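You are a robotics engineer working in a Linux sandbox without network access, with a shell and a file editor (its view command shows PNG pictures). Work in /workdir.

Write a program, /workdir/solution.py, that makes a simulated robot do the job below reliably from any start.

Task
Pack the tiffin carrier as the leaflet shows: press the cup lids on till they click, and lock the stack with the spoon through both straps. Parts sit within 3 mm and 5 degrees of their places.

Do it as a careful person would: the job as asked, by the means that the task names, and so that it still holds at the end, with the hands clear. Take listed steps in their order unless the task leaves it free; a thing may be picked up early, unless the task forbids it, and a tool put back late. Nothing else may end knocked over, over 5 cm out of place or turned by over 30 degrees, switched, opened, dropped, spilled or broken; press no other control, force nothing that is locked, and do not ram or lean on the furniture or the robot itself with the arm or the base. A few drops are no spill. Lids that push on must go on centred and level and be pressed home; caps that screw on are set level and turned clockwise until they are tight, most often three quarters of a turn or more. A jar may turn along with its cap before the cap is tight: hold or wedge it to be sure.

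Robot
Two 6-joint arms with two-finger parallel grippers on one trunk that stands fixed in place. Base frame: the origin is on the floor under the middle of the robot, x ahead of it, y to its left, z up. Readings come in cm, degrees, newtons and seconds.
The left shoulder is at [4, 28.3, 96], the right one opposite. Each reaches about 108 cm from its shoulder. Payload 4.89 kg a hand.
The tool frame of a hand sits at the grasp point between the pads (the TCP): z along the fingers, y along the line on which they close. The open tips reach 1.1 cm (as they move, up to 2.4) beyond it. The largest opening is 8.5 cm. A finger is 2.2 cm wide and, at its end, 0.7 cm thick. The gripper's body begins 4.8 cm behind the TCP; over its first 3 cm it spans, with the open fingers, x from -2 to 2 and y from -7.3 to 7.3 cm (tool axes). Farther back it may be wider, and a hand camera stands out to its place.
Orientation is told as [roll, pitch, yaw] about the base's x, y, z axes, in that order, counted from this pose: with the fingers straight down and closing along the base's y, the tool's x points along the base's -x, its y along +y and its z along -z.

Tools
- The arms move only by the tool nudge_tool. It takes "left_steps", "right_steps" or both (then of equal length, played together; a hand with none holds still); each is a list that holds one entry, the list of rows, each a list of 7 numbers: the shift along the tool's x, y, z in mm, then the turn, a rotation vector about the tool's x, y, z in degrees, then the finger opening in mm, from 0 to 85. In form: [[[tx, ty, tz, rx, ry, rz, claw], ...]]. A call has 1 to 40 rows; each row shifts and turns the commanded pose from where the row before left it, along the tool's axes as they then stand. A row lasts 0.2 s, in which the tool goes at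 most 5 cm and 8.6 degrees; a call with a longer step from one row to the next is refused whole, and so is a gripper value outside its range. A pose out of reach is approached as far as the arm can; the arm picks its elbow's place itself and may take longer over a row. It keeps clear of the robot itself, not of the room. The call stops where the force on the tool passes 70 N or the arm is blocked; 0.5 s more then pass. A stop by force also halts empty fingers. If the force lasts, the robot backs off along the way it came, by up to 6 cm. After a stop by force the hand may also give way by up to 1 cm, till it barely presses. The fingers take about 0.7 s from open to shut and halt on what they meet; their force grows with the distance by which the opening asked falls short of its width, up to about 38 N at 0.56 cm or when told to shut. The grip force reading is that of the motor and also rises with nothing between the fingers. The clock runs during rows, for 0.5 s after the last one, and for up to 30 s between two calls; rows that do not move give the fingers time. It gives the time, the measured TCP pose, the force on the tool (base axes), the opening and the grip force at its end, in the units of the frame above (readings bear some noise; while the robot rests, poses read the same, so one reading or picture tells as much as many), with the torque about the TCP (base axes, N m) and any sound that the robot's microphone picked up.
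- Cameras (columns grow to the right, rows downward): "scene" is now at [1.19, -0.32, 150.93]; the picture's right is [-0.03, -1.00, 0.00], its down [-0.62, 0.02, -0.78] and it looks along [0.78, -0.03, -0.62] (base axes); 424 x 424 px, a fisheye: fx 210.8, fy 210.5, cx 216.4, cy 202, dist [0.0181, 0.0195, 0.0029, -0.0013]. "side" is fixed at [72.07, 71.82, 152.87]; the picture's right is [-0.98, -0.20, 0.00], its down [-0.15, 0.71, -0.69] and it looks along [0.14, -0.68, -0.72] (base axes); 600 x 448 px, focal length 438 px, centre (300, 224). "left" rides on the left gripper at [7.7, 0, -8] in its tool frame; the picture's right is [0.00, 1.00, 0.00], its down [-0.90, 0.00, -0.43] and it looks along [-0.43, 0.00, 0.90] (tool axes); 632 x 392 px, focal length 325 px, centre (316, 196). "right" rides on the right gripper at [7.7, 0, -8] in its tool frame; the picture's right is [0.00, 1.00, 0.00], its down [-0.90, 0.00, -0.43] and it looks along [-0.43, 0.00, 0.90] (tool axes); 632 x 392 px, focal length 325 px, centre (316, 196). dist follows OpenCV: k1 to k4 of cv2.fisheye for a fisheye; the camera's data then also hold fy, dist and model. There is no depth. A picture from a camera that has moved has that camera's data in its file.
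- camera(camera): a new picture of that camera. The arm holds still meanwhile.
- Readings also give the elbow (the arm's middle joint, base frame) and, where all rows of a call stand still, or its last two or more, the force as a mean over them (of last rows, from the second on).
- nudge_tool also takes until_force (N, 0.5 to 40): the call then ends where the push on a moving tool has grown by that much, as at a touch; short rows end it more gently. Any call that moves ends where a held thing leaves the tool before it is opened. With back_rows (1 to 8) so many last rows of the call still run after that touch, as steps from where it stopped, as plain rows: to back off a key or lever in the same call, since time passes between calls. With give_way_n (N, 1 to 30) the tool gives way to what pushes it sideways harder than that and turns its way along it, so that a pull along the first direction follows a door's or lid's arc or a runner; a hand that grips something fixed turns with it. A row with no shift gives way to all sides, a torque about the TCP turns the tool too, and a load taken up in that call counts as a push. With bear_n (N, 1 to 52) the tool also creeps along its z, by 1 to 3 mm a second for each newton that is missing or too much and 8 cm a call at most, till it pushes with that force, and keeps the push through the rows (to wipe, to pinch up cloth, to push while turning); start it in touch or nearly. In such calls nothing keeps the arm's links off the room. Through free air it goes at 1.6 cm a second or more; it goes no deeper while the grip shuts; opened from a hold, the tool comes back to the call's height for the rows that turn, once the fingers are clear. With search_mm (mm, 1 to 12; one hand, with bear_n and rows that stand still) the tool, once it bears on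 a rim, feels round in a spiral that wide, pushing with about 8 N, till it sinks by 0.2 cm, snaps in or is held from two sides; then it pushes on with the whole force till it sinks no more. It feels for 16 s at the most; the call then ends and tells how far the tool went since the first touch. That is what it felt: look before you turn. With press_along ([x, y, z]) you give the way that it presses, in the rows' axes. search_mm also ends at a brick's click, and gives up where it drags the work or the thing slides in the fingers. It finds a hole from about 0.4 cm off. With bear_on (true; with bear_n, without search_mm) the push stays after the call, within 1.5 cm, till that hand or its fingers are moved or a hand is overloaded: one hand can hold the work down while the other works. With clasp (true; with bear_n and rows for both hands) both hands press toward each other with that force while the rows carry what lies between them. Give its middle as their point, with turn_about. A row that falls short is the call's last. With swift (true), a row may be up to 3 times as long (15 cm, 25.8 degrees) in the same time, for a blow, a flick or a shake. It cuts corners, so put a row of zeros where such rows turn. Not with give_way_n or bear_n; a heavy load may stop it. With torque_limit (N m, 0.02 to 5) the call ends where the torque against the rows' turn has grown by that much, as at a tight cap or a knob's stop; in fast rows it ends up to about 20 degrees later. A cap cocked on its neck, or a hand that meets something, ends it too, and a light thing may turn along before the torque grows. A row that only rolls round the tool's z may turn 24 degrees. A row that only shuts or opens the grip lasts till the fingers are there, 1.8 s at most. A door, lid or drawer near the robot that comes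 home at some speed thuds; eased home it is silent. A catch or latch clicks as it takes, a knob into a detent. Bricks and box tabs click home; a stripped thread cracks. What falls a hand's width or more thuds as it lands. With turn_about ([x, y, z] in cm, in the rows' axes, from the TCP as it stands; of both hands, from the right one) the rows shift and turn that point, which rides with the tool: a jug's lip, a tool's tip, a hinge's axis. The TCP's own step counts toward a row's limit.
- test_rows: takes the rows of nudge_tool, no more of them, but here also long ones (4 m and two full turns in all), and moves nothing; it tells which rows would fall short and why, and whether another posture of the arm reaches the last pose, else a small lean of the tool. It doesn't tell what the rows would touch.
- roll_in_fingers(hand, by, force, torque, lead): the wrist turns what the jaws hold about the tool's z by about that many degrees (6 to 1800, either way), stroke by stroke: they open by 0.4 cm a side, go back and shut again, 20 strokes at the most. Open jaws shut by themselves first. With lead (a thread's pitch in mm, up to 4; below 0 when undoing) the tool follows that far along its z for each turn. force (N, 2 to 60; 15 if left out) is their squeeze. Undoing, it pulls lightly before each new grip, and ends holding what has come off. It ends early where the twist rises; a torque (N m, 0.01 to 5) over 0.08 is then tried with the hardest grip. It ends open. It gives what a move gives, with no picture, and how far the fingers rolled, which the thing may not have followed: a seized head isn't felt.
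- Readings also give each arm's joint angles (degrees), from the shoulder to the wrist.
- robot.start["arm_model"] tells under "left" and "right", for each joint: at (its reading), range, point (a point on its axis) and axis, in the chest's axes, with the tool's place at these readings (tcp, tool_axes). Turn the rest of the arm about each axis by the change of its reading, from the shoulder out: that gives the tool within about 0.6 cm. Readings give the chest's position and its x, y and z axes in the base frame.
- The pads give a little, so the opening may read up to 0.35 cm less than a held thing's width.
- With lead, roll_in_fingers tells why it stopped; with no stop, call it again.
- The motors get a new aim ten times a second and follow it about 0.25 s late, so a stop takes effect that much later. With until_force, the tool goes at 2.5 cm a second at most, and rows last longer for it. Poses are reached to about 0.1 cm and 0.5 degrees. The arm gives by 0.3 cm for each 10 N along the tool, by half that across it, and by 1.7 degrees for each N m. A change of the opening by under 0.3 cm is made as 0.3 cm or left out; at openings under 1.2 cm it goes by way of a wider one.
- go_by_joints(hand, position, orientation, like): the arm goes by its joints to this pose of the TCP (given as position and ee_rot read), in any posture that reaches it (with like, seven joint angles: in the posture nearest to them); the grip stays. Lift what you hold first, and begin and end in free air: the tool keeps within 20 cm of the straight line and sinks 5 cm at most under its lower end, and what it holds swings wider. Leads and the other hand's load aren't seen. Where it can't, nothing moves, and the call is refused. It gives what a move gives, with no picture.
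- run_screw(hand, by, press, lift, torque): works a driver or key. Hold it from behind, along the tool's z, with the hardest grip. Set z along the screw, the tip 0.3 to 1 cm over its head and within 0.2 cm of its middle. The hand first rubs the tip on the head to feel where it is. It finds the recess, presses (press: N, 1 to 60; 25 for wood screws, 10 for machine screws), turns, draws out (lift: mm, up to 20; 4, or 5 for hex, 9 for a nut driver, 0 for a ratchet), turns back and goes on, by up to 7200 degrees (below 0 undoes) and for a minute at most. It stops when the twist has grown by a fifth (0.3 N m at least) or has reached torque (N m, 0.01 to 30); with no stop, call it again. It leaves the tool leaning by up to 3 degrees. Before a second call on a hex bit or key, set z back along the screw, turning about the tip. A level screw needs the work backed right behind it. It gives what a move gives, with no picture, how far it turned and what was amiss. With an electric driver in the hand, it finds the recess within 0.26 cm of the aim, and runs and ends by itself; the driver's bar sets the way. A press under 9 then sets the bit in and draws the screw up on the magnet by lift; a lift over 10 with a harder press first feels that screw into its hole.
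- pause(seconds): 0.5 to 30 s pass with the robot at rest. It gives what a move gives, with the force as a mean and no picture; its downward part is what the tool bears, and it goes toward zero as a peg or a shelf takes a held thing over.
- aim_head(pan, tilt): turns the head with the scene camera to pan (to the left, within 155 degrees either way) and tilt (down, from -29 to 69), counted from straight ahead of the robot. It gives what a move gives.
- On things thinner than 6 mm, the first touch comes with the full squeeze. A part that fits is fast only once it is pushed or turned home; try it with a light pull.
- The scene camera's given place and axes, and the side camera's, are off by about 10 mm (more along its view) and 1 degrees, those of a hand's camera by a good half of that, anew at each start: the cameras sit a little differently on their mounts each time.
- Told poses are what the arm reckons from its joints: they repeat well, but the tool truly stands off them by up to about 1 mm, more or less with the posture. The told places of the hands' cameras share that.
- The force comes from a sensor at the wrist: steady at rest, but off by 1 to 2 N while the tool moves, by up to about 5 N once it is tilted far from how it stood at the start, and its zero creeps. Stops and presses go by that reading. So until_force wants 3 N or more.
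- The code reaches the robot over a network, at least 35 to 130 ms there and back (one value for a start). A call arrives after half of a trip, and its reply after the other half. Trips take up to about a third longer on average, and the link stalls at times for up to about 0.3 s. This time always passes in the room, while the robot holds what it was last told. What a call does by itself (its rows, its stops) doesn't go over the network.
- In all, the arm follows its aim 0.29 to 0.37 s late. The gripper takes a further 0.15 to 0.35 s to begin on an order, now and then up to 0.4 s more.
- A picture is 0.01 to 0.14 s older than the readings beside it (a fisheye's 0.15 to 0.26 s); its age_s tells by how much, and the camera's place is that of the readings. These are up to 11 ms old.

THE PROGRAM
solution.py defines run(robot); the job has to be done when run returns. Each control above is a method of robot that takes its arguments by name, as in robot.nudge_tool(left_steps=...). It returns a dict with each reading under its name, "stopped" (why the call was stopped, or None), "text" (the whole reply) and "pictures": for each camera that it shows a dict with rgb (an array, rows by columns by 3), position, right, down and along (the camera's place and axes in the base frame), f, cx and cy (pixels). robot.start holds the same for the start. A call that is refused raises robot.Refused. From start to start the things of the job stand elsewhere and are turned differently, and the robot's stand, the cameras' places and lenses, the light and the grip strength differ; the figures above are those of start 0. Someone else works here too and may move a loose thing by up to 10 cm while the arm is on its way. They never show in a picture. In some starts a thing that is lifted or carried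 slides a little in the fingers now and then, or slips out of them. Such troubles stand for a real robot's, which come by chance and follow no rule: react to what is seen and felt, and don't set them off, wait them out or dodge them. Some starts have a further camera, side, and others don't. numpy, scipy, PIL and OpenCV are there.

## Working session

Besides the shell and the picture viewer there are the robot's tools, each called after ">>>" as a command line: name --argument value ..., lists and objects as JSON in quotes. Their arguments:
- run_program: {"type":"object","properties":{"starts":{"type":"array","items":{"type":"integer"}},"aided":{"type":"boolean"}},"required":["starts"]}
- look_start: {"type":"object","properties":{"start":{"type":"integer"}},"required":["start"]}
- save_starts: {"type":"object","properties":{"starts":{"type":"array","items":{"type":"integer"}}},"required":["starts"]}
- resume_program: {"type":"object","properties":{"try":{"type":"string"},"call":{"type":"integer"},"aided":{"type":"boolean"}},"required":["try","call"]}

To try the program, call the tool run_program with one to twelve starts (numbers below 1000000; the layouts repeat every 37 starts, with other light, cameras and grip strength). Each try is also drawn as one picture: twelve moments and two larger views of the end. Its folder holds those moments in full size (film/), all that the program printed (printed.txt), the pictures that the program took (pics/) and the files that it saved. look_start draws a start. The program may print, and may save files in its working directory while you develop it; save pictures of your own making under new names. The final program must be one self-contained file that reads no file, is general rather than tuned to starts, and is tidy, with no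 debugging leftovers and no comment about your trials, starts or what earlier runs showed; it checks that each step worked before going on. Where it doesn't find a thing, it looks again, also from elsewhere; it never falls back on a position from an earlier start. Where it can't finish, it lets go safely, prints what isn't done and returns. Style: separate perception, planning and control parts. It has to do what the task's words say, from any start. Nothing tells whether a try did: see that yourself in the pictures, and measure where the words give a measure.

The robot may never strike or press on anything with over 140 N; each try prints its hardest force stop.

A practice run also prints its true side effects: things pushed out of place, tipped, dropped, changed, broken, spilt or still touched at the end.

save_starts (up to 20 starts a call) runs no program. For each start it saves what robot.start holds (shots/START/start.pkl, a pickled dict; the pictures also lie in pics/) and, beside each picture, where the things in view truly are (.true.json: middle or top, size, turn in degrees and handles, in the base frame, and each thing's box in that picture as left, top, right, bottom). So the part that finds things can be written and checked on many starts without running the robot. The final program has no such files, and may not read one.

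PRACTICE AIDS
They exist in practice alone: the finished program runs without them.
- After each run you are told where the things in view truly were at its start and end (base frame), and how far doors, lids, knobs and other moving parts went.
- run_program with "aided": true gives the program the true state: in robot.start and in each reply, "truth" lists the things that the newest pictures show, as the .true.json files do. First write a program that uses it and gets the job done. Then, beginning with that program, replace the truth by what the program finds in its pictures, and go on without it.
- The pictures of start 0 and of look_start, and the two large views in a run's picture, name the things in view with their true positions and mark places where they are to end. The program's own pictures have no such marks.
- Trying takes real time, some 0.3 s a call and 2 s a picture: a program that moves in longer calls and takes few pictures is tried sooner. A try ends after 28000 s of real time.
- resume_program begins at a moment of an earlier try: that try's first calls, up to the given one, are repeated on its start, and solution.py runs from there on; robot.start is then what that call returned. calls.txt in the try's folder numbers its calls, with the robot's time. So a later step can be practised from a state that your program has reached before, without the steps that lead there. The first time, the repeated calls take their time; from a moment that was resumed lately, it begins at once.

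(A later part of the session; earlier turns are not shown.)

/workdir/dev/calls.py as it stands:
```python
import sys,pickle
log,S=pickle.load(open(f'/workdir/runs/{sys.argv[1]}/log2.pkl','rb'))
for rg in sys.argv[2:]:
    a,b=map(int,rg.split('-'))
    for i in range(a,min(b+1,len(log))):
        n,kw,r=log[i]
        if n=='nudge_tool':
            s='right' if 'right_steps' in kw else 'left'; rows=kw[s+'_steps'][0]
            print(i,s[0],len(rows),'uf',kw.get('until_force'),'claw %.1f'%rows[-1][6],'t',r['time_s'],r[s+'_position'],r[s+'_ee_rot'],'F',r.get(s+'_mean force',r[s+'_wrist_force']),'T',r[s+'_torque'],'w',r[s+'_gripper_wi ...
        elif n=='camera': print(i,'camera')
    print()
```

>>> run_program --starts '[0,1,2,3,4,5,6,7,8,10,22,36]' --aided true

```text
start 0: the program ran to its end; ended at 1161 s after 519 calls; force stops 0; side effects: none; picture: runs/022_start0/film.png
truly, at the start (base frame, cm): tiffin frame middle [86.4, -4.1, 83.2], turned 8.0 degrees; deep tiffin tin middle [80.3, 12.1, 78.6], turned -97.0 degrees; tiffin cover middle [81.2, 34.8, 76.6], turned -106.0 degrees; flatbread tin middle [98.2, 36.1, 77.4], turned -106.0 degrees; relish cup middle [76.0, -21.5, 77.1], turned 90.0 degrees; tiffin divider middle [94.4, -46.2, 77.4], turned 101.0 degrees; fried dumpling middle [90.9, -21.0, 77.4], turned 90.0 degrees; relish cup middle [76.0, -29.3, 77.1], turned 90.0 degrees; deep tiffin tin middle [97.1, 16.7, 78.6], turned 88.0 degrees; fried dumpling middle [87.6, -28.4, 77.4], turned -155.0 degrees; tiffin handle middle [97.5, -26.5, 79.1], turned -90.0 degrees; relish cup middle [76.0, -37.1, 77.1], turned 90.0 degrees; fried dumpling middle [90.9, -34.6, 77.4], turned 170.0 degrees; locking spoon middle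 [103.3, -30.0, 76.7], turned -90.0 degrees; relish cup lid middle [83.7, -21.5, 76.7], turned 90.0 degrees; relish cup lid middle [80.6, -46.3, 76.7], turned -54.0 degrees
truly, at the end (base frame, cm): tiffin frame middle [80.5, -5.7, 83.2], turned 87.0 degrees; deep tiffin tin middle [80.4, -5.7, 77.4], turned -176.0 degrees; tiffin cover middle [81.2, 34.8, 76.6], turned -106.0 degrees; flatbread tin middle [80.5, -5.6, 87.2], turned -136.0 degrees; relish cup middle [83.5, -5.8, 76.4], turned 62.0 degrees; tiffin divider middle [79.7, -6.7, 82.2], turned 148.0 degrees; fried dumpling middle [77.3, -5.5, 82.2], turned 87.0 degrees; relish cup middle [79.0, -3.1, 76.4], turned 7.0 degrees; deep tiffin tin middle [80.4, -5.7, 82.9], turned 98.0 degrees; fried dumpling middle [82.1, -8.8, 82.2], turned 141.0 degrees; tiffin handle middle [97.5, -26.5, 79.1], turned -90.0 degrees; relish cup middle [78.7, -8.2, 76.4], turned 156.0 degrees; fried dumpling middle [82.3, -2.7, 82.2], turned -124.0 degrees; locking spoon middle [103.3, -30.0, 76.7], turned -90.0 degrees; relish cup lid middle [79.0, -3.1, 78.6], turned -32.0 degrees; relish cup lid middle [83.5, -5.8, 78.6], turned -103.0 degrees
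Setback: there is no clear way.
Setback: there is no clear way.
Setback: there is no clear way.
Setback: there is no clear way.
Setback: there is no clear way.
Setback: there is no clear way.
Setback: there is no clear way.
Stopped: too many tries have failed. Not done: flatbread tin, cover, handle, spoon

start 1: the program ran to its end; ended at 298 s after 141 calls; force stops 0; side effects: none; picture: runs/022_start1/film.png
truly, at the start (base frame, cm): tiffin frame middle [65.8, -54.6, 83.2], turned 169.0 degrees; deep tiffin tin middle [66.8, -28.7, 78.6], turned 26.0 degrees; tiffin cover middle [83.6, -18.0, 76.6], turned 40.0 degrees; flatbread tin middle [97.4, -27.7, 77.4], turned -8.0 degrees; relish cup middle [31.3, -80.8, 77.1], turned -134.0 degrees; tiffin divider middle [36.8, -87.8, 77.4], turned -126.0 degrees; fried dumpling middle [50.6, -63.4, 77.4], turned 45.0 degrees; relish cup middle [34.1, -58.9, 77.1], turned 45.0 degrees; deep tiffin tin middle [81.8, -40.0, 78.6], turned 40.0 degrees; fried dumpling middle [45.8, -68.3, 77.4], turned 85.0 degrees; tiffin handle middle [51.4, -72.0, 79.1], turned -135.0 degrees; relish cup middle [25.7, -75.4, 77.1], turned -65.0 degrees; fried dumpling middle [28.9, -65.1, 77.4], turned -151.0 degrees; locking spoon middle [53.1, -78.5, 76.7], turned -135.0 degrees; relish cup lid middle [45.1, -58.7, 76.7], turned 45.0 degrees; relish cup lid middle [39.6, -64.3, 76.7], turned 45.0 degrees
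truly, at the end (base frame, cm): tiffin frame middle [55.2, -44.0, 83.2], turned -135.0 degrees; deep tiffin tin middle [55.2, -44.1, 77.4], turned 60.0 degrees; tiffin cover middle [83.6, -18.0, 76.6], turned 40.0 degrees; flatbread tin middle [97.4, -27.7, 77.4], turned -8.0 degrees; relish cup middle [57.3, -46.2, 76.4], turned -109.0 degrees; tiffin divider middle [36.8, -87.8, 77.4], turned -126.0 degrees; fried dumpling middle [50.6, -63.4, 77.4], turned 45.0 degrees; relish cup middle [34.1, -58.9, 77.1], turned 45.0 degrees; deep tiffin tin middle [81.8, -40.0, 78.6], turned 40.0 degrees; fried dumpling middle [45.8, -68.3, 77.4], turned 85.0 degrees; tiffin handle middle [51.4, -72.0, 79.1], turned -135.0 degrees; relish cup middle [25.7, -75.4, 77.1], turned -65.0 degrees; fried dumpling middle [28.9, -65.1, 77.4], turned -151.0 degrees; locking spoon middle [53.1, -78.5, 76.7], turned -135.0 degrees; relish cup lid middle [45.1, -58.7, 76.7], turned 45.0 degrees; relish cup lid middle [39.6, -64.3, 76.7], turned 45.0 degrees
on its way.
Setback: the arm was held up on its way.
Setback: the arm was held up on its way.
Setback: the arm was held up on its way.
Setback: the arm was held up on its way.
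Setback: the arm was held up on its way.
Setback: the arm was held up on its way.
Setback: the arm was held up on its way.
Setback: the arm was held up on its way.
Stopped: too many tries have failed. Not done: green relish, red relish, yellow relish, lid of the green relish, lid of the red relish, lid of the yellow relish, second deep tin, divider, dumpling 1, dumpling 2, dumpling 3, flatbread tin, cover, handle, spoon

start 2: the program ran to its end; ended at 889 s after 378 calls; force stops 0; side effects: tiffin divider is still touched; picture: runs/022_start2/film.png
truly, at the start (base frame, cm): tiffin frame middle [83.4, 4.6, 83.2], turned -35.0 degrees; deep tiffin tin middle [74.0, 25.7, 78.6], turned 56.0 degrees; tiffin cover middle [76.0, 44.1, 76.6], turned 105.0 degrees; flatbread tin middle [97.0, 45.5, 77.4], turned -163.0 degrees; relish cup middle [69.8, -32.1, 77.1], turned -130.0 degrees; tiffin divider middle [87.5, -46.4, 76.5], turned -138.0 degrees; fried dumpling middle [77.0, -41.2, 77.4], turned -85.0 degrees; relish cup middle [71.0, -24.3, 77.1], turned 90.0 degrees; deep tiffin tin middle [92.0, 27.5, 78.6], turned 101.0 degrees; fried dumpling middle [85.9, -22.8, 77.4], turned 130.0 degrees; tiffin handle middle [92.5, -21.5, 79.1], turned -90.0 degrees; relish cup middle [69.8, -41.9, 77.1], turned -97.0 degrees; fried dumpling middle [84.8, -15.8, 77.4], turned 3.0 degrees; locking spoon middle [98.3, -25.0, 76.7], turned -90.0 degrees; relish cup lid middle [78.7, -16.5, 76.7], turned 90.0 degrees; relish cup lid middle [78.7, -24.3, 76.7], turned 90.0 degrees
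truly, at the end (base frame, cm): tiffin frame middle [75.2, 1.3, 83.2], turned -91.0 degrees; deep tiffin tin middle [75.1, 1.3, 77.4], turned -18.0 degrees; tiffin cover middle [76.0, 44.1, 76.6], turned 105.0 degrees; flatbread tin middle [97.0, 45.5, 77.4], turned -163.0 degrees; relish cup middle [78.2, 1.3, 76.4], turned 90.0 degrees; tiffin divider middle [76.5, 1.3, 86.9], turned -89.0 degrees; fried dumpling middle [77.0, -41.2, 77.4], turned -85.0 degrees; relish cup middle [73.5, 4.1, 76.4], turned 23.0 degrees; deep tiffin tin middle [75.2, 1.4, 82.9], turned 102.0 degrees; fried dumpling middle [85.9, -22.8, 77.4], turned 130.0 degrees; tiffin handle middle [92.5, -21.5, 79.1], turned -90.0 degrees; relish cup middle [73.5, -1.4, 76.4], turned -16.0 degrees; fried dumpling middle [84.8, -15.8, 77.4], turned 3.0 degrees; locking spoon middle [98.3, -25.0, 76.7], turned -90.0 degrees; relish cup lid middle [73.5, 4.1, 78.6], turned 26.0 degrees; relish cup lid middle [78.2, 1.3, 78.6], turned 140.0 degrees
 there is no clear way.
Setback: there is no clear way.
Setback: there is no clear way.
Setback: there is no clear way.
Setback: there is no clear way.
Setback: there is no clear way.
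Setback: there is no clear way.
Setback: there is no clear way.
Setback: there is no clear way.
Stopped: too many tries have failed. Not done: divider, dumpling 1, dumpling 2, dumpling 3, flatbread tin, cover, handle, spoon
Setback: there is no clear way.
Setback: there is no clear way.
Setback: there is no clear way.
Setback: there is no clear way.
Setback: there is no clear way.
Setback: there is no clear way.

start 3: the program ran to its end; ended at 1882 s after 861 calls; force stops 0; side effects: none; picture: runs/022_start3/film.png
truly, at the start (base frame, cm): tiffin frame middle [77.9, -7.8, 83.2], turned -35.0 degrees; deep tiffin tin middle [65.4, 11.5, 78.6], turned -168.0 degrees; tiffin cover middle [66.2, 28.5, 76.6], turned 175.0 degrees; flatbread tin middle [83.8, 40.9, 77.3], turned 44.0 degrees; relish cup middle [65.3, -38.7, 77.1], turned 18.0 degrees; tiffin divider middle [80.5, -47.3, 77.4], turned -7.0 degrees; fried dumpling middle [80.8, -21.6, 77.4], turned 90.0 degrees; relish cup middle [65.9, -29.9, 77.1], turned 90.0 degrees; deep tiffin tin middle [82.9, 15.8, 78.6], turned -130.0 degrees; fried dumpling middle [80.8, -28.4, 77.4], turned 130.0 degrees; tiffin handle middle [87.4, -27.1, 79.1], turned -90.0 degrees; relish cup middle [64.8, -47.7, 77.1], turned -10.0 degrees; fried dumpling middle [93.0, -47.5, 77.4], turned -60.0 degrees; locking spoon middle [93.2, -30.5, 76.7], turned -90.0 degrees; relish cup lid middle [73.6, -22.1, 76.7], turned 90.0 degrees; relish cup lid middle [73.6, -29.9, 76.7], turned 90.0 degrees
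truly, at the end (base frame, cm): tiffin frame middle [71.1, -5.6, 83.2], turned -92.0 degrees; deep tiffin tin middle [71.2, -5.6, 77.4], turned 132.0 degrees; tiffin cover middle [71.2, -5.7, 89.5], turned 105.0 degrees; flatbread tin middle [71.1, -5.6, 87.2], turned -165.0 degrees; relish cup middle [74.2, -5.6, 76.4], turned 23.0 degrees; tiffin divider middle [70.5, -4.5, 82.2], turned 28.0 degrees; fried dumpling middle [73.0, -2.6, 82.2], turned 146.0 degrees; relish cup middle [69.6, -2.9, 76.4], turned 31.0 degrees; deep tiffin tin middle [71.2, -5.6, 82.9], turned -120.0 degrees; fried dumpling middle [72.8, -8.7, 82.2], turned 37.0 degrees; tiffin handle middle [71.1, -5.7, 93.3], turned -92.0 degrees; relish cup middle [69.6, -8.2, 76.4], turned 63.0 degrees; fried dumpling middle [68.0, -5.5, 82.2], turned 45.0 degrees; locking spoon middle [93.2, -30.5, 76.7], turned -90.0 degrees; relish cup lid middle [69.6, -2.9, 78.6], turned 114.0 degrees; relish cup lid middle [74.2, -5.6, 78.6], turned 105.0 degrees
Setback: the fingers didn't close on the cup.
Setback: the deep tin won't go down.
Setback: the flatbread tin won't go down.
Setback: the cover won't go down.
Setback: the cover won't go down.
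Stopped: no spoon yet. Not done: spoon

start 4: the program ran to its end; ended at 1491 s after 691 calls; force stops 0; side effects: none; picture: runs/022_start4/film.png
truly, at the start (base frame, cm): tiffin frame middle [88.1, -3.3, 83.2], turned -159.0 degrees; deep tiffin tin middle [64.6, 11.1, 78.6], turned 64.0 degrees; tiffin cover middle [67.0, 39.9, 76.4], turned -11.0 degrees; flatbread tin middle [89.7, 35.5, 77.4], turned -143.0 degrees; relish cup middle [66.0, -21.5, 77.1], turned 90.0 degrees; tiffin divider middle [73.1, -47.9, 77.4], turned -140.0 degrees; fried dumpling middle [88.8, -47.6, 77.4], turned -110.0 degrees; relish cup middle [66.0, -29.3, 77.1], turned 90.0 degrees; deep tiffin tin middle [86.8, 15.4, 78.6], turned 88.0 degrees; fried dumpling middle [80.9, -27.8, 77.4], turned 130.0 degrees; tiffin handle middle [87.5, -26.5, 79.1], turned -90.0 degrees; relish cup middle [66.0, -37.1, 77.1], turned 90.0 degrees; fried dumpling middle [87.2, -40.6, 77.4], turned 117.0 degrees; locking spoon middle [93.3, -29.9, 76.7], turned -90.0 degrees; relish cup lid middle [80.9, -17.1, 76.0], turned -9.0 degrees; relish cup lid middle [73.7, -29.3, 76.7], turned 90.0 degrees
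truly, at the end (base frame, cm): tiffin frame middle [70.6, -6.0, 83.2], turned -90.0 degrees; deep tiffin tin middle [70.7, -6.0, 77.4], turned 4.0 degrees; tiffin cover middle [67.0, 39.9, 76.4], turned -11.0 degrees; flatbread tin middle [89.7, 35.5, 77.4], turned -143.0 degrees; relish cup middle [73.8, -6.0, 76.4], turned 69.0 degrees; tiffin divider middle [73.1, -47.9, 77.4], turned -140.0 degrees; fried dumpling middle [88.8, -47.6, 77.4], turned -110.0 degrees; relish cup middle [69.1, -3.3, 76.4], turned 11.0 degrees; deep tiffin tin middle [86.8, 15.4, 78.6], turned 88.0 degrees; fried dumpling middle [80.9, -27.8, 77.4], turned 130.0 degrees; tiffin handle middle [87.5, -26.5, 79.1], turned -90.0 degrees; relish cup middle [69.1, -8.7, 76.4], turned 150.0 degrees; fried dumpling middle [87.2, -40.6, 77.4], turned 117.0 degrees; locking spoon middle [93.3, -29.9, 76.7], turned -90.0 degrees; relish cup lid middle [80.9, -17.1, 75.9], turned -9.0 degrees; relish cup lid middle [75.8, -29.5, 76.7], turned 83.0 degrees
close on the lid.
Setback: the fingers didn't close on the lid.
Setback: the fingers didn't close on the lid.
Setback: the fingers didn't close on the lid.
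Setback: the fingers didn't close on the lid.
Setback: the fingers didn't close on the lid.
Setback: the fingers didn't close on the lid.
Setback: the fingers didn't close on the lid.
Stopped: too many tries have failed. Not done: green relish, red relish, yellow relish, lid of the green relish, lid of the red relish, lid of the yellow relish, second deep tin, divider, dumpling 1, dumpling 2, dumpling 3, flatbread tin, cover, handle, spoon

start 5: the program ran to its end; ended at 870 s after 371 calls; force stops 0; side effects: none; picture: runs/022_start5/film.png
truly, at the start (base frame, cm): tiffin frame middle [86.7, -4.2, 83.2], turned -108.0 degrees; deep tiffin tin middle [65.9, 19.6, 78.6], turned -114.0 degrees; tiffin cover middle [69.2, 40.1, 76.6], turned 123.0 degrees; flatbread tin middle [88.9, 42.0, 77.4], turned -161.0 degrees; relish cup middle [65.0, -22.1, 77.1], turned -62.0 degrees; tiffin divider middle [88.2, -47.2, 77.4], turned -174.0 degrees; fried dumpling middle [74.2, -21.0, 77.4], turned -81.0 degrees; relish cup middle [65.9, -28.9, 77.1], turned 90.0 degrees; deep tiffin tin middle [83.0, 17.6, 78.6], turned -179.0 degrees; fried dumpling middle [80.3, -21.7, 77.4], turned -69.0 degrees; tiffin handle middle [87.4, -26.0, 79.1], turned -90.0 degrees; relish cup middle [69.0, -36.7, 77.1], turned -80.0 degrees; fried dumpling middle [75.8, -39.7, 77.4], turned 66.0 degrees; locking spoon middle [93.2, -29.4, 76.7], turned -90.0 degrees; relish cup lid middle [64.9, -43.1, 76.7], turned -89.0 degrees; relish cup lid middle [73.0, -29.8, 76.7], turned 180.0 degrees
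truly, at the end (base frame, cm): tiffin frame middle [70.0, -1.7, 83.2], turned -88.0 degrees; deep tiffin tin middle [70.0, -1.8, 77.4], turned 178.0 degrees; tiffin cover middle [69.2, 40.1, 76.6], turned 123.0 degrees; flatbread tin middle [88.9, 42.0, 77.4], turned -161.0 degrees; relish cup middle [73.0, -1.6, 76.4], turned -23.0 degrees; tiffin divider middle [88.2, -47.2, 77.4], turned -174.0 degrees; fried dumpling middle [74.2, -21.0, 77.4], turned -81.0 degrees; relish cup middle [68.4, 0.8, 76.4], turned 33.0 degrees; deep tiffin tin middle [83.0, 17.6, 78.6], turned -179.0 degrees; fried dumpling middle [80.3, -21.7, 77.4], turned -69.0 degrees; tiffin handle middle [87.4, -26.0, 79.1], turned -90.0 degrees; relish cup middle [68.6, -4.5, 76.4], turned -14.0 degrees; fried dumpling middle [75.8, -39.7, 77.4], turned 66.0 degrees; locking spoon middle [93.2, -29.4, 76.7], turned -90.0 degrees; relish cup lid middle [73.0, -1.6, 78.6], turned 60.0 degrees; relish cup lid middle [68.4, 0.8, 78.6], turned 123.0 degrees
Setback: there is no clear way.
Setback: the hand touched something.
Setback: the fingers didn't close on the lid.
Stopped: the hands can't get at the lid. Not done: green relish, red relish, yellow relish, lid of the yellow relish, second deep tin, divider, dumpling 1, dumpling 2, dumpling 3, flatbread tin, cover, handle, spoon

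start 6: the program ran to its end; ended at 1335 s after 592 calls; force stops 0; side effects: none; picture: runs/022_start6/film.png
truly, at the start (base frame, cm): tiffin frame middle [75.9, -6.5, 83.2], turned -54.0 degrees; deep tiffin tin middle [69.5, 13.8, 78.6], turned 151.0 degrees; tiffin cover middle [65.5, 41.8, 76.6], turned -159.0 degrees; flatbread tin middle [83.3, 42.0, 77.4], turned -164.0 degrees; relish cup middle [64.9, -21.5, 77.1], turned 91.0 degrees; tiffin divider middle [83.9, -41.1, 77.4], turned 1.0 degrees; fried dumpling middle [79.8, -20.8, 77.4], turned 91.0 degrees; relish cup middle [65.0, -29.3, 77.1], turned 91.0 degrees; deep tiffin tin middle [85.6, 11.8, 78.3], turned -179.0 degrees; fried dumpling middle [79.9, -27.6, 77.4], turned 131.0 degrees; tiffin handle middle [86.5, -26.2, 79.1], turned -89.0 degrees; relish cup middle [70.7, -38.1, 77.1], turned 33.0 degrees; fried dumpling middle [80.0, -34.4, 77.4], turned 171.0 degrees; locking spoon middle [92.3, -29.6, 76.7], turned -89.0 degrees; relish cup lid middle [72.6, -21.4, 76.7], turned 91.0 degrees; relish cup lid middle [72.7, -29.2, 76.7], turned 91.0 degrees
truly, at the end (base frame, cm): tiffin frame middle [69.2, -4.8, 83.2], turned -90.0 degrees; deep tiffin tin middle [69.1, -4.8, 77.4], turned 99.0 degrees; tiffin cover middle [69.0, -4.7, 89.5], turned 149.0 degrees; flatbread tin middle [69.0, -4.7, 87.2], turned 154.0 degrees; relish cup middle [72.1, -4.8, 76.4], turned 67.0 degrees; tiffin divider middle [68.5, -3.6, 82.2], turned 30.0 degrees; fried dumpling middle [65.8, -4.7, 82.2], turned 90.0 degrees; relish cup middle [67.6, -2.0, 76.4], turned 31.0 degrees; deep tiffin tin middle [69.1, -4.7, 82.9], turned 79.0 degrees; fried dumpling middle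 [70.8, -1.8, 82.2], turned 161.0 degrees; tiffin handle middle [69.1, -4.8, 93.3], turned -90.0 degrees; relish cup middle [67.4, -7.4, 76.4], turned 102.0 degrees; fried dumpling middle [70.8, -7.6, 82.2], turned 149.0 degrees; locking spoon middle [92.3, -29.6, 76.7], turned -89.0 degrees; relish cup lid middle [67.4, -7.4, 78.6], turned 129.0 degrees; relish cup lid middle [67.6, -2.0, 78.6], turned 70.0 degrees
Stopped: no spoon yet. Not done: spoon

start 7: the program ran to its end; ended at 1656 s after 748 calls; force stops 0; side effects: none; picture: runs/022_start7/film.png
truly, at the start (base frame, cm): tiffin frame middle [79.2, -4.4, 83.2], turned -62.0 degrees; deep tiffin tin middle [68.9, 16.8, 78.6], turned -158.0 degrees; tiffin cover middle [67.4, 41.5, 76.6], turned 173.0 degrees; flatbread tin middle [87.3, 38.1, 77.4], turned 34.0 degrees; relish cup middle [66.0, -21.5, 77.1], turned 90.0 degrees; tiffin divider middle [84.7, -41.3, 77.4], turned 0.0 degrees; fried dumpling middle [82.0, -25.2, 77.4], turned 14.0 degrees; relish cup middle [64.9, -44.1, 77.1], turned 87.0 degrees; deep tiffin tin middle [85.6, 20.4, 78.6], turned 93.0 degrees; fried dumpling middle [66.7, -30.0, 77.4], turned 33.0 degrees; tiffin handle middle [87.5, -26.5, 79.1], turned -90.0 degrees; relish cup middle [72.0, -40.5, 77.1], turned -61.0 degrees; fried dumpling middle [80.9, -34.6, 77.4], turned 170.0 degrees; locking spoon middle [93.3, -29.9, 76.7], turned -90.0 degrees; relish cup lid middle [75.9, -17.6, 76.3], turned -129.0 degrees; relish cup lid middle [73.7, -29.3, 76.7], turned 90.0 degrees
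truly, at the end (base frame, cm): tiffin frame middle [69.4, -3.3, 83.2], turned -88.0 degrees; deep tiffin tin middle [69.4, -3.4, 77.4], turned 141.0 degrees; tiffin cover middle [69.5, -3.3, 89.5], turned 122.0 degrees; flatbread tin middle [69.4, -3.4, 87.2], turned -6.0 degrees; relish cup middle [72.5, -3.3, 76.4], turned 91.0 degrees; tiffin divider middle [68.7, -2.2, 82.2], turned 32.0 degrees; fried dumpling middle [66.3, -3.5, 82.2], turned 37.0 degrees; relish cup middle [67.8, -0.7, 76.4], turned 46.0 degrees; deep tiffin tin middle [69.5, -3.4, 82.9], turned 53.0 degrees; fried dumpling middle [71.3, -6.3, 82.2], turned 15.0 degrees; tiffin handle middle [69.4, -3.4, 93.3], turned -88.0 degrees; relish cup middle [68.0, -6.1, 76.4], turned 12.0 degrees; fried dumpling middle [71.1, -0.4, 82.2], turned -77.0 degrees; locking spoon middle [93.3, -29.9, 76.7], turned -90.0 degrees; relish cup lid middle [68.0, -6.1, 78.6], turned 103.0 degrees; relish cup lid middle [72.5, -3.3, 78.6], turned -147.0 degrees
Stopped: no spoon yet. Not done: spoon

start 8: the program ran to its end; ended at 739 s after 360 calls; force stops 0; side effects: none; picture: runs/022_start8/film.png
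truly, at the start (base frame, cm): tiffin frame middle [72.3, -2.3, 83.2], turned 4.0 degrees; deep tiffin tin middle [71.5, 19.0, 78.6], turned 89.0 degrees; tiffin cover middle [65.0, 38.0, 76.6], turned -55.0 degrees; flatbread tin middle [87.4, 34.4, 77.4], turned 89.0 degrees; relish cup middle [66.0, -21.5, 77.1], turned 90.0 degrees; tiffin divider middle [85.6, -49.5, 77.4], turned -173.0 degrees; fried dumpling middle [80.9, -21.0, 77.4], turned 90.0 degrees; relish cup middle [66.0, -29.3, 77.1], turned 90.0 degrees; deep tiffin tin middle [87.1, 18.8, 78.6], turned 89.0 degrees; fried dumpling middle [80.7, -34.8, 77.4], turned 167.0 degrees; tiffin handle middle [87.5, -26.5, 79.1], turned -90.0 degrees; relish cup middle [74.6, -49.8, 76.5], turned 170.0 degrees; fried dumpling middle [65.5, -38.9, 77.4], turned 53.0 degrees; locking spoon middle [93.3, -29.9, 76.7], turned -90.0 degrees; relish cup lid middle [74.2, -19.3, 76.7], turned -43.0 degrees; relish cup lid middle [73.7, -29.3, 76.7], turned 90.0 degrees
truly, at the end (base frame, cm): tiffin frame middle [69.6, -8.2, 83.2], turned -78.0 degrees; deep tiffin tin middle [69.5, -8.2, 77.4], turned 33.0 degrees; tiffin cover middle [65.0, 38.0, 76.6], turned -55.0 degrees; flatbread tin middle [87.4, 34.4, 77.4], turned 89.0 degrees; relish cup middle [72.6, -7.9, 76.4], turned 77.0 degrees; tiffin divider middle [85.6, -49.5, 77.4], turned -173.0 degrees; fried dumpling middle [80.9, -21.0, 77.4], turned 90.0 degrees; relish cup middle [67.2, -6.6, 76.4], turned 52.0 degrees; deep tiffin tin middle [87.1, 18.8, 78.6], turned 89.0 degrees; fried dumpling middle [80.7, -34.8, 77.4], turned 167.0 degrees; tiffin handle middle [87.5, -26.5, 79.1], turned -90.0 degrees; relish cup middle [68.5, -11.4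, 76.4], turned -48.0 degrees; fried dumpling middle [65.5, -38.9, 77.4], turned 53.0 degrees; locking spoon middle [93.3, -29.9, 76.7], turned -90.0 degrees; relish cup lid middle [74.2, -19.3, 76.7], turned -43.0 degrees; relish cup lid middle [73.7, -29.3, 76.7], turned 90.0 degrees
ere it was.
Setback: the carrier isn't where it was.
Setback: the carrier isn't where it was.
Setback: the carrier isn't where it was.
Setback: the carrier isn't where it was.
Setback: the carrier isn't where it was.
Setback: the carrier isn't where it was.
Setback: the carrier isn't where it was.
Setback: the carrier isn't where it was.
Stopped: too many tries have failed. Not done: green relish, red relish, yellow relish, lid of the green relish, lid of the red relish, lid of the yellow relish, second deep tin, divider, dumpling 1, dumpling 2, dumpling 3, flatbread tin, cover, handle, spoon

start 10: the program ran to its end; ended at 234 s after 109 calls; force stops 0; side effects: none; picture: runs/022_start10/film.png
truly, at the start (base frame, cm): tiffin frame middle [84.9, -2.6, 83.2], turned 122.0 degrees; deep tiffin tin middle [66.3, 14.7, 78.6], turned -172.0 degrees; tiffin cover middle [67.8, 33.1, 76.6], turned 49.0 degrees; flatbread tin middle [86.6, 41.1, 77.4], turned -43.0 degrees; relish cup middle [67.0, -20.5, 77.1], turned -164.0 degrees; tiffin divider middle [88.2, -50.8, 76.6], turned 123.0 degrees; fried dumpling middle [80.9, -21.0, 77.4], turned 90.0 degrees; relish cup middle [64.5, -32.7, 77.1], turned -177.0 degrees; deep tiffin tin middle [86.4, 19.2, 78.6], turned 91.0 degrees; fried dumpling middle [80.9, -27.8, 77.4], turned 130.0 degrees; tiffin handle middle [87.5, -26.5, 79.1], turned -90.0 degrees; relish cup middle [64.8, -42.7, 77.1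], turned -146.0 degrees; fried dumpling middle [74.0, -36.3, 77.4], turned -59.0 degrees; locking spoon middle [93.3, -30.0, 76.7], turned -90.0 degrees; relish cup lid middle [74.3, -17.2, 76.0], turned -77.0 degrees; relish cup lid middle [73.7, -29.3, 76.7], turned 90.0 degrees
truly, at the end (base frame, cm): tiffin frame middle [89.5, 4.9, 83.2], turned 120.0 degrees; deep tiffin tin middle [66.3, 14.7, 78.6], turned -172.0 degrees; tiffin cover middle [67.8, 33.1, 76.6], turned 49.0 degrees; flatbread tin middle [86.6, 41.1, 77.4], turned -43.0 degrees; relish cup middle [67.0, -20.5, 77.1], turned -164.0 degrees; tiffin divider middle [88.2, -50.8, 76.6], turned 123.0 degrees; fried dumpling middle [80.9, -21.0, 77.4], turned 90.0 degrees; relish cup middle [64.5, -32.7, 77.1], turned -177.0 degrees; deep tiffin tin middle [86.4, 19.2, 78.6], turned 91.0 degrees; fried dumpling middle [80.9, -27.8, 77.4], turned 130.0 degrees; tiffin handle middle [87.5, -26.5, 79.1], turned -90.0 degrees; relish cup middle [64.8, -42.7, 77.1], turned -146.0 degrees; fried dumpling middle [74.0, -36.3, 77.4], turned -59.0 degrees; locking spoon middle [93.3, -30.0, 76.7], turned -90.0 degrees; relish cup lid middle [74.3, -17.2, 76.0], turned -77.0 degrees; relish cup lid middle [73.7, -29.3, 76.7], turned 90.0 degrees
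Setback: the frame slipped out of the fingers.
Setback: there is no clear way.
Setback: there is no clear way.
Setback: there is no clear way.
Setback: there is no clear way.
Setback: there is no clear way.
Setback: there is no clear way.
Setback: there is no clear way.
Stopped: too many tries have failed. Not done: frame, first deep tin, green relish, red relish, yellow relish, lid of the green relish, lid of the red relish, lid of the yellow relish, second deep tin, divider, dumpling 1, dumpling 2, dumpling 3, flatbread tin, cover, handle, spoon

start 22: the program ran to its end; ended at 150 s after 70 calls; force stops 0; side effects: none; picture: runs/022_start22/film.png
truly, at the start (base frame, cm): tiffin frame middle [92.9, -6.7, 83.2], turned 105.0 degrees; deep tiffin tin middle [75.6, 5.9, 78.6], turned -108.0 degrees; tiffin cover middle [73.4, 34.4, 76.4], turned 109.0 degrees; flatbread tin middle [94.2, 30.0, 77.4], turned -111.0 degrees; relish cup middle [71.2, -49.0, 77.1], turned -179.0 degrees; tiffin divider middle [82.9, -56.3, 76.5], turned 154.0 degrees; fried dumpling middle [76.6, -16.2, 75.9], turned -6.0 degrees; relish cup middle [70.0, -21.9, 76.4], turned 28.0 degrees; deep tiffin tin middle [90.7, 10.9, 78.6], turned 91.0 degrees; fried dumpling middle [69.9, -31.8, 77.4], turned -174.0 degrees; tiffin handle middle [92.5, -31.5, 79.1], turned -90.0 degrees; relish cup middle [71.0, -42.1, 77.1], turned 90.0 degrees; fried dumpling middle [85.9, -39.6, 77.4], turned 170.0 degrees; locking spoon middle [98.3, -34.9, 76.7], turned -90.0 degrees; relish cup lid middle [97.2, -52.5, 76.7], turned -139.0 degrees; relish cup lid middle [78.0, -30.6, 76.7], turned -60.0 degrees
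truly, at the end (base frame, cm): tiffin frame middle [87.6, -8.0, 83.2], turned 93.0 degrees; deep tiffin tin middle [75.6, 5.9, 78.6], turned -108.0 degrees; tiffin cover middle [73.4, 34.4, 76.4], turned 109.0 degrees; flatbread tin middle [94.2, 30.0, 77.4], turned -111.0 degrees; relish cup middle [71.2, -49.0, 77.1], turned -179.0 degrees; tiffin divider middle [82.9, -56.3, 76.5], turned 154.0 degrees; fried dumpling middle [76.6, -16.2, 75.9], turned -6.0 degrees; relish cup middle [70.0, -21.9, 76.4], turned 28.0 degrees; deep tiffin tin middle [90.7, 10.9, 78.6], turned 91.0 degrees; fried dumpling middle [69.9, -31.8, 77.4], turned -174.0 degrees; tiffin handle middle [92.5, -31.5, 79.1], turned -90.0 degrees; relish cup middle [71.0, -42.1, 77.1], turned 90.0 degrees; fried dumpling middle [85.9, -39.6, 77.4], turned 170.0 degrees; locking spoon middle [98.3, -34.9, 76.7], turned -90.0 degrees; relish cup lid middle [97.2, -52.5, 76.7], turned -139.0 degrees; relish cup lid middle [78.0, -30.6, 76.7], turned -60.0 degrees
Setback: there is no clear way.
Setback: there is no clear way.
Setback: there is no clear way.
Setback: there is no clear way.
Setback: there is no clear way.
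Setback: there is no clear way.
Setback: there is no clear way.
Stopped: too many tries have failed. Not done: first deep tin, green relish, red relish, yellow relish, lid of the green relish, lid of the red relish, lid of the yellow relish, second deep tin, divider, dumpling 1, dumpling 2, dumpling 3, flatbread tin, cover, handle, spoon

start 36: the program ran to its end; ended at 77 s after 34 calls; force stops 0; side effects: none; picture: runs/022_start36/film.png
truly, at the start (base frame, cm): tiffin frame middle [92.3, -15.6, 83.2], turned -15.0 degrees; deep tiffin tin middle [69.6, 0.5, 78.4], turned -104.0 degrees; tiffin cover middle [69.9, 26.4, 76.6], turned 63.0 degrees; flatbread tin middle [97.0, 25.0, 77.4], turned -6.0 degrees; relish cup middle [71.0, -31.5, 77.1], turned 90.0 degrees; tiffin divider middle [90.2, -59.2, 77.2], turned 21.0 degrees; fried dumpling middle [83.6, -17.6, 75.8], turned 0.0 degrees; relish cup middle [71.0, -39.3, 77.1], turned 90.0 degrees; deep tiffin tin middle [94.7, 0.0, 78.3], turned -180.0 degrees; fried dumpling middle [77.6, -38.3, 77.4], turned 101.0 degrees; tiffin handle middle [92.5, -36.5, 79.1], turned -90.0 degrees; relish cup middle [85.8, -33.1, 77.1], turned -2.0 degrees; fried dumpling middle [85.9, -44.6, 77.4], turned 170.0 degrees; locking spoon middle [98.3, -39.9, 76.7], turned -90.0 degrees; relish cup lid middle [78.4, -46.0, 76.7], turned 2.0 degrees; relish cup lid middle [69.9, -57.0, 76.7], turned -83.0 degrees
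truly, at the end (base frame, cm): tiffin frame middle [92.3, -15.6, 83.2], turned -15.0 degrees; deep tiffin tin middle [69.6, 0.5, 78.4], turned -104.0 degrees; tiffin cover middle [69.9, 26.4, 76.6], turned 63.0 degrees; flatbread tin middle [97.0, 25.0, 77.4], turned -6.0 degrees; relish cup middle [71.0, -31.5, 77.1], turned 90.0 degrees; tiffin divider middle [90.2, -59.2, 77.2], turned 21.0 degrees; fried dumpling middle [83.6, -17.6, 75.8], turned 0.0 degrees; relish cup middle [71.0, -39.3, 77.1], turned 90.0 degrees; deep tiffin tin middle [94.7, 0.0, 78.3], turned -180.0 degrees; fried dumpling middle [77.6, -38.3, 77.4], turned 101.0 degrees; tiffin handle middle [92.5, -36.5, 79.1], turned -90.0 degrees; relish cup middle [85.8, -33.1, 77.1], turned -2.0 degrees; fried dumpling middle [85.9, -44.6, 77.4], turned 170.0 degrees; locking spoon middle [98.3, -39.9, 76.7], turned -90.0 degrees; relish cup lid middle [78.4, -46.0, 76.7], turned 2.0 degrees; relish cup lid middle [69.9, -57.0, 76.7], turned -83.0 degrees
Stopped: there is no clear way. Not done: frame, first deep tin, green relish, red relish, yellow relish, lid of the green relish, lid of the red relish, lid of the yellow relish, second deep tin, divider, dumpling 1, dumpling 2, dumpling 3, flatbread tin, cover, handle, spoon
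```

```bash
cd /workdir; for s in 36 22 10 0 2; do echo "== $s"; grep -B7 -m1 -E "no clear way" runs/022_start$s/out.txt | cut -c1-200; done; echo == 1;  grep -B8 -m1 -E "held up" runs/022_start1/out.txt | cut -c1-200
```

```text
== 36
Stopped: there is no clear way. Not done: frame, first deep tin, green relish, red relish, yellow relish, lid of the green relish, lid of the red relish, lid of the yellow relish, second deep tin, div
== 22
    spoon:0.74/6 handle:0.70/1 cup:0.66/1 lid:0.60/1 cup:0.58/1 lid:0.58/1 lid:0.58/1 dumpling:0.63/1 dumpling:0.56/0 cup:0.57/34 divider:0.46/21 dumpling:0.48/0 deep tin:0.73/0 flatbread tin:0.69/0 d
[34]   stock
[34] PICK frame [92.95 -6.88 73.98] right slant 15 merit 1.44 t=145 sim=77
[37]    follow 1 True frame s0.55 tilt 0.3/0 err [ 0.08 -0.1  -0.01] yaw -0.7
[39]    follow 2 True frame s0.58 tilt 0.3/0 err [ 0.08 -0.08 -0.05] yaw -0.7
[47]    held frame s0.61 tilt 0.7/1 err [ 0.08 -0.14 -0.11] yaw -1.0 moved [-0.02  0.02  0.15  0.86  0.16  0.6 ]
[50]    lowered -0.18 miss [ 0.04 -0.07 -0.18] F [-0.6 -0.5 -2. ] w 0.28
Setback: there is no clear way.
== 10
[97]   stock
[97] PICK frame [89.6   4.66 73.96] left slant 15 merit 1.51 t=275 sim=206
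[100]    follow 1 True frame s0.67 tilt 0.4/0 err [0.12 0.06 0.02] yaw 0.3
[102]    follow 2 True frame s0.69 tilt 0.4/0 err [0.12 0.06 0.  ] yaw 0.5
[106]    REPLY stopped in row 10 (left hand): the held thing left the tool; the commanded pose is now the measured one 
Setback: the frame slipped out of the fingers.
[107] look over [85.95  9.97 95.91] ['frame']
Setback: there is no clear way.
== 0
[483]    follow 1 True flatbread tin s0.73 tilt 0.3/0 err [-0.13  0.03  0.12]
[485]    follow 2 True flatbread tin s0.76 tilt 0.4/0 err [-0.14  0.05  0.11]
[493]    held flatbread tin s0.71 tilt 0.4/1 err [-0.14  0.07  0.15] moved [ 0.04  0.01 -0.   -0.4   0.07  0.23]
[493]    stack 1 stack s0.60 tilt 0.0/0 err [-0.19  0.11  0.05] yaw 0.4
[496]    held flatbread tin s0.75 tilt 0.2/0 err [-0.09  0.07  0.16] moved [ 0.01  0.   -0.03 -0.16  0.01  0.04]
[496]    stack 2 stack s0.62 tilt 0.0/0 err [-0.19  0.11  0.05] yaw 0.3
[499]    lowered 0.17 miss [-0.02  0.05  0.17] F [ 0.2  0.3 -1.1] w 0.39
Setback: there is no clear way.
== 2
[370]    held divider s0.69 tilt 1.2/1 err [-0.08  0.01 -0.02] yaw -0.2 moved [ 0.08 -0.01  0.14 -0.1   1.04  3.22]
[370]    stack 1 stack s0.51 tilt 0.0/0 err [-0.07  0.03  0.05] yaw 0.2
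[373]    held divider s0.58 tilt 23.9/24 err [ 0.62  0.62 -0.33] yaw -3.6 moved [  0.75   0.04   0.2    1.02 -23.83   2.15]
[373]    stack 2 stack s0.54 tilt 0.0/0 err [-0.08  0.07  0.05] yaw 0.2
[374]    lowered 3.97 miss [-0.3  -0.3   3.97] F [-1.  -1.6  1.2] w 1.28
Setback: the divider won't go down.
Setback: the hand touched something.
Setback: there is no clear way.
== 1
[90] PICK cup [ 31.2  -80.95  75.63] right slant 0 merit 0.58 t=222 sim=196
[94]    follow 1 True cup s0.69 tilt 0.3/0 err [-0.07 -0.17  0.01]
[96]    follow 2 True cup s0.76 tilt 0.8/0 err [-0.04 -0.2  -0.03]
[104]    held cup s0.76 tilt 0.6/1 err [ 0.11 -0.2  -0.03] moved [-0.06  0.    0.1   0.21 -0.46  0.  ]
[104]    stack 1 stack s0.64 tilt 0.0/0 err [ 0.01 -0.24  0.05] yaw 0.1
[107]    held cup s0.71 tilt 0.5/1 err [ 0.1  -0.22 -0.12] moved [-0.    0.01  0.03  0.1  -0.36 -0.  ]
[107]    stack 2 stack s0.62 tilt 0.0/0 err [ 0.02 -0.22  0.05] yaw 0.1
[110]    lowered -0.04 miss [-0.    0.04 -0.04] F [-0.6 -0.3  0.3] w 4.68
Setback: the arm was held up on its way.
```

```bash
cd /workdir && python3 dev/calls.py 022_start1 110-118 | cut -c1-170; python3 dev/calls.py 022_start22 50-58 | cut -c1-170;  python3 dev/calls.py 022_start0 499-506 | cut -c1-170; python3 dev/calls.py 022_start36 22-28 | cut -c1-170; python3 dev/calls.py 022_start2 371-378 | cut -c1-200; python3 dev/calls.py 022_start10 103-109 | cut -c1-170; grep -E "slipped|PICK" runs/022_start10/out.txt | cut -c1-120
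```

```text
110 r 20 uf 4.0 claw 0.0 t 247.0 [57.34, -46.26, 79.0] [0.1, 1.0, -44.9] F [-0.6, -0.3, 0.3] T [0.04, -0.15, -0.02] w 4.68 gf 40.0 in row 16 (right hand): the force on th
111 r 1 uf None claw 52.0 t 248.9 [57.33, -46.27, 79.0] [0.6, 1.0, -44.9] F [-0.59, -0.08, -0.19] T [-0.01, -0.11, -0.03] w 5.21 gf 0.1  
112 r 2 uf None claw 52.0 t 250.1 [57.33, -46.27, 79.0] [0.6, 1.0, -44.9] F [-0.59, -0.08, -0.28] T [0.03, -0.09, -0.02] w 5.21 gf 0.1  
113 r 10 uf 9.0 claw 52.0 t 252.8 [57.36, -46.27, 82.51] [0.1, 0.5, -44.9] F [-0.79, -0.16, -0.34] T [0.02, -0.07, -0.04] w 5.21 gf 0.0  
114 r 34 uf 9.0 claw 52.0 t 260.4 [57.41, -46.42, 98.16] [0.1, 0.9, -44.9] F [-0.72, -0.14, -0.49] T [0.02, -0.1, -0.03] w 5.21 gf 0.0  
115 r 13 uf None claw 85.0 t 263.8 [57.62, -41.58, 91.97] [0.0, 0.4, -133.2] F [-0.34, -0.09, -0.45] T [0.03, -0.12, 0.0] w 8.48 gf 0.0  
116 camera
117 r 4 uf None claw 85.0 t 265.5 [57.6, -41.57, 97.61] [0.0, 0.4, -133.2] F [-0.84, 0.03, -0.37] T [0.01, -0.14, -0.03] w 8.48 gf 0.1  
118 r 17 uf None claw 85.0 t 269.7 [47.32, -42.86, 97.62] [4.6, -17.3, -18.9] F [-0.36, 0.53, -0.52] T [-0.07, -0.05, -0.08] w 8.48 gf 0.0  

50 r 19 uf 4.0 claw 0.0 t 122.1 [87.08, -14.48, 92.51] [0.9, -15.4, 2.5] F [-0.6, -0.5, -2.0] T [-0.08, -0.05, 0.05] w 0.28 gf 20.3 in row 17 (right hand): the force on t
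51 r 1 uf None claw 25.0 t 123.5 [87.08, -14.49, 92.52] [0.9, -15.4, 2.5] F [-0.61, -0.47, -0.65] T [0.03, -0.06, 0.03] w 2.48 gf 0.1  
52 r 2 uf None claw 25.0 t 124.7 [87.08, -14.49, 92.51] [0.9, -15.4, 2.5] F [-0.55, -0.47, -0.17] T [0.04, -0.07, 0.03] w 2.48 gf 0.1  
53 r 10 uf 9.0 claw 25.0 t 127.5 [87.03, -14.3, 96.25] [0.4, -15.4, 2.7] F [-0.42, -0.44, -0.83] T [0.04, -0.09, 0.0] w 2.48 gf 0.0  
54 r 14 uf 9.0 claw 25.0 t 131.1 [85.55, -14.53, 101.7] [0.7, -15.2, 2.6] F [-0.33, -0.42, -0.28] T [0.03, -0.06, 0.02] w 2.48 gf 0.1  
55 r 15 uf None claw 85.0 t 134.9 [86.09, -5.54, 98.82] [7.6, 5.1, -100.7] F [0.01, -0.65, -0.19] T [0.07, -0.02, 0.02] w 8.47 gf 0.0  
56 camera
57 r 3 uf None claw 85.0 t 136.6 [86.01, -5.44, 98.92] [7.1, 5.0, -100.8] F [-0.14, -0.71, -0.38] T [0.06, -0.03, 0.0] w 8.47 gf 0.1  
58 camera

499 l 20 uf 4.0 claw 0.0 t 1135.4 [76.07, -1.52, 90.13] [-0.5, 0.0, 47.7] F [0.2, 0.3, -1.1] T [-0.03, 0.15, -0.01] w 0.39 gf 34.7 in row 13 (left hand): the force on the
500 l 1 uf None claw 16.0 t 1136.7 [76.13, -1.51, 90.14] [-0.5, 0.0, 47.7] F [-0.04, -0.04, 0.26] T [-0.03, 0.05, 0.0] w 1.59 gf 0.1  
501 l 2 uf None claw 16.0 t 1137.9 [76.12, -1.52, 90.13] [-0.5, 0.0, 47.7] F [0.03, -0.04, 0.86] T [0.0, 0.11, 0.01] w 1.59 gf 0.1  
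502 l 9 uf 9.0 claw 16.0 t 1140.4 [76.14, -1.63, 93.47] [-0.5, 0.0, 47.7] F [-0.56, 0.08, -0.28] T [0.0, -0.06, -0.01] w 1.59 gf 0.1  
503 l 13 uf 9.0 claw 16.0 t 1143.7 [76.06, -1.62, 98.52] [-0.9, -0.4, 47.7] F [0.43, 0.23, 0.18] T [0.03, 0.09, -0.01] w 1.59 gf 0.1  
504 l 8 uf None claw 85.0 t 1146.1 [78.41, -7.8, 102.96] [-7.6, 4.8, 90.6] F [0.29, 0.6, 0.05] T [-0.07, 0.07, -0.01] w 8.52 gf 0.1  
505 camera
506 l 3 uf None claw 85.0 t 1147.6 [78.42, -7.77, 103.04] [-7.0, 5.3, 90.7] F [0.12, 0.33, -0.22] T [-0.04, 0.05, 0.0] w 8.52 gf 0.2  

22 camera
23 l 10 uf None claw 85.0 t 60.3 [76.75, 22.6, 104.7] [0.0, 0.1, -38.9] F [0.01, 0.27, -0.17] T [-0.07, -0.01, -0.02] w 8.51 gf 0.0  
24 camera
25 l 10 uf None claw 85.0 t 63.0 [75.17, 12.42, 104.72] [0.4, 0.0, 21.0] F [0.81, 0.09, -0.12] T [-0.03, 0.12, 0.01] w 8.51 gf 0.0  
26 camera
27 l 10 uf None claw 85.0 t 65.8 [81.82, 6.35, 104.82] [-3.1, 0.6, 81.1] F [0.03, 0.08, -0.09] T [-0.03, 0.08, -0.03] w 8.51 gf 0.0  
28 camera

371 r 4 uf 6.0 claw 0.0 t 874.8 [75.27, 1.38, 98.87] [-0.2, -1.0, 42.4] F [-0.88, -1.1, -1.03] T [0.13, -0.09, -0.01] w 1.28 gf 26.2  
372 r 23 uf 6.0 claw 0.0 t 880.1 [75.3, 1.32, 88.99] [-0.4, -1.2, 42.4] F [-2.15, -2.38, 2.53] T [0.07, -0.2, 0.01] w 1.28 gf 26.7  
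373 camera
374 r 12 uf 5.0 claw 0.0 t 882.2 [75.5, 1.6, 89.2] [-0.4, 7.0, 43.3] F [-1.0, -1.6, 1.2] T [0.09, -0.11, -0.02] w 1.28 gf 26.6 in row 6 (right hand): the force on the tool changed by as muc 
375 r 3 uf 6.0 claw 0.0 t 883.5 [75.54, 1.58, 89.57] [-0.3, 7.0, 43.3] F [-0.53, -0.98, -0.94] T [0.09, -0.05, -0.04] w 1.28 gf 26.7  
376 r 8 uf 9.0 claw 0.0 t 885.9 [75.84, 1.85, 89.38] [0.3, 18.3, 44.3] F [-1.28, -0.7, 8.38] T [0.03, -0.12, -0.04] w 1.28 gf 26.5 in row 8 (right hand): the force on the tool changed by as muc 
377 r 4 uf 9.0 claw 0.0 t 887.6 [75.72, 1.81, 89.31] [0.0, 18.6, 44.2] F [-0.75, -0.96, 4.14] T [0.0, -0.18, -0.04] w 1.28 gf 27.1  
378 r 21 uf 9.0 claw 0.0 t 888.8 [75.51, 1.65, 89.59] [0.4, 18.9, 44.4] F [0.3, -0.2, -0.5] T [-0.01, 0.06, -0.02] w 1.28 gf 26.8  

103 l 10 uf 6.0 claw 30.0 t 222.3 [85.8, 9.85, 92.45] [-0.3, -15.7, 30.9] F [0.54, -0.4, -0.49] T [0.01, 0.04, 0.04] w 2.96 gf 0.1  
104 l 1 uf None claw 0.0 t 223.8 [85.79, 9.85, 92.46] [-0.2, -15.7, 30.8] F [0.42, -0.4, -0.42] T [0.12, 0.04, 0.01] w 0.29 gf 30.8  
105 l 2 uf None claw 0.0 t 224.9 [85.79, 9.85, 92.46] [-0.2, -15.7, 30.8] F [0.24, -0.38, -0.33] T [0.13, 0.08, 0.02] w 0.29 gf 30.7  
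106 l 10 uf 9.0 claw 0.0 t 227.4 [85.88, 9.88, 95.95] [-0.3, -15.3, 30.4] F [0.17, -0.48, -0.79] T [0.05, 0.02, 0.04] w 0.0 gf 28.4 in row 10 (left hand): the held thing 
107 l 3 uf 9.0 claw 0.0 t 228.7 [85.77, 9.9, 95.99] [-0.3, -15.3, 30.4] F [0.44, -0.36, -1.02] T [0.02, -0.02, 0.03] w 0.0 gf 28.7  
108 l 15 uf None claw 85.0 t 232.8 [41.85, 39.58, 108.02] [0.3, 0.0, 0.4] F [-0.72, 0.11, -0.08] T [0.12, -0.03, -0.01] w 8.53 gf 0.0  
109 r 3 uf None claw 85.0 t 234.1 [42.02, -39.98, 107.99] [-0.1, 0.1, -0.1] F [-0.11, -0.18, -0.16] T [0.01, 0.0, 0.02] w 8.53 gf 0.0  

[97] PICK frame [89.6   4.66 73.96] left slant 15 merit 1.51 t=275 sim=206
Setback: the frame slipped out of the fingers.
```

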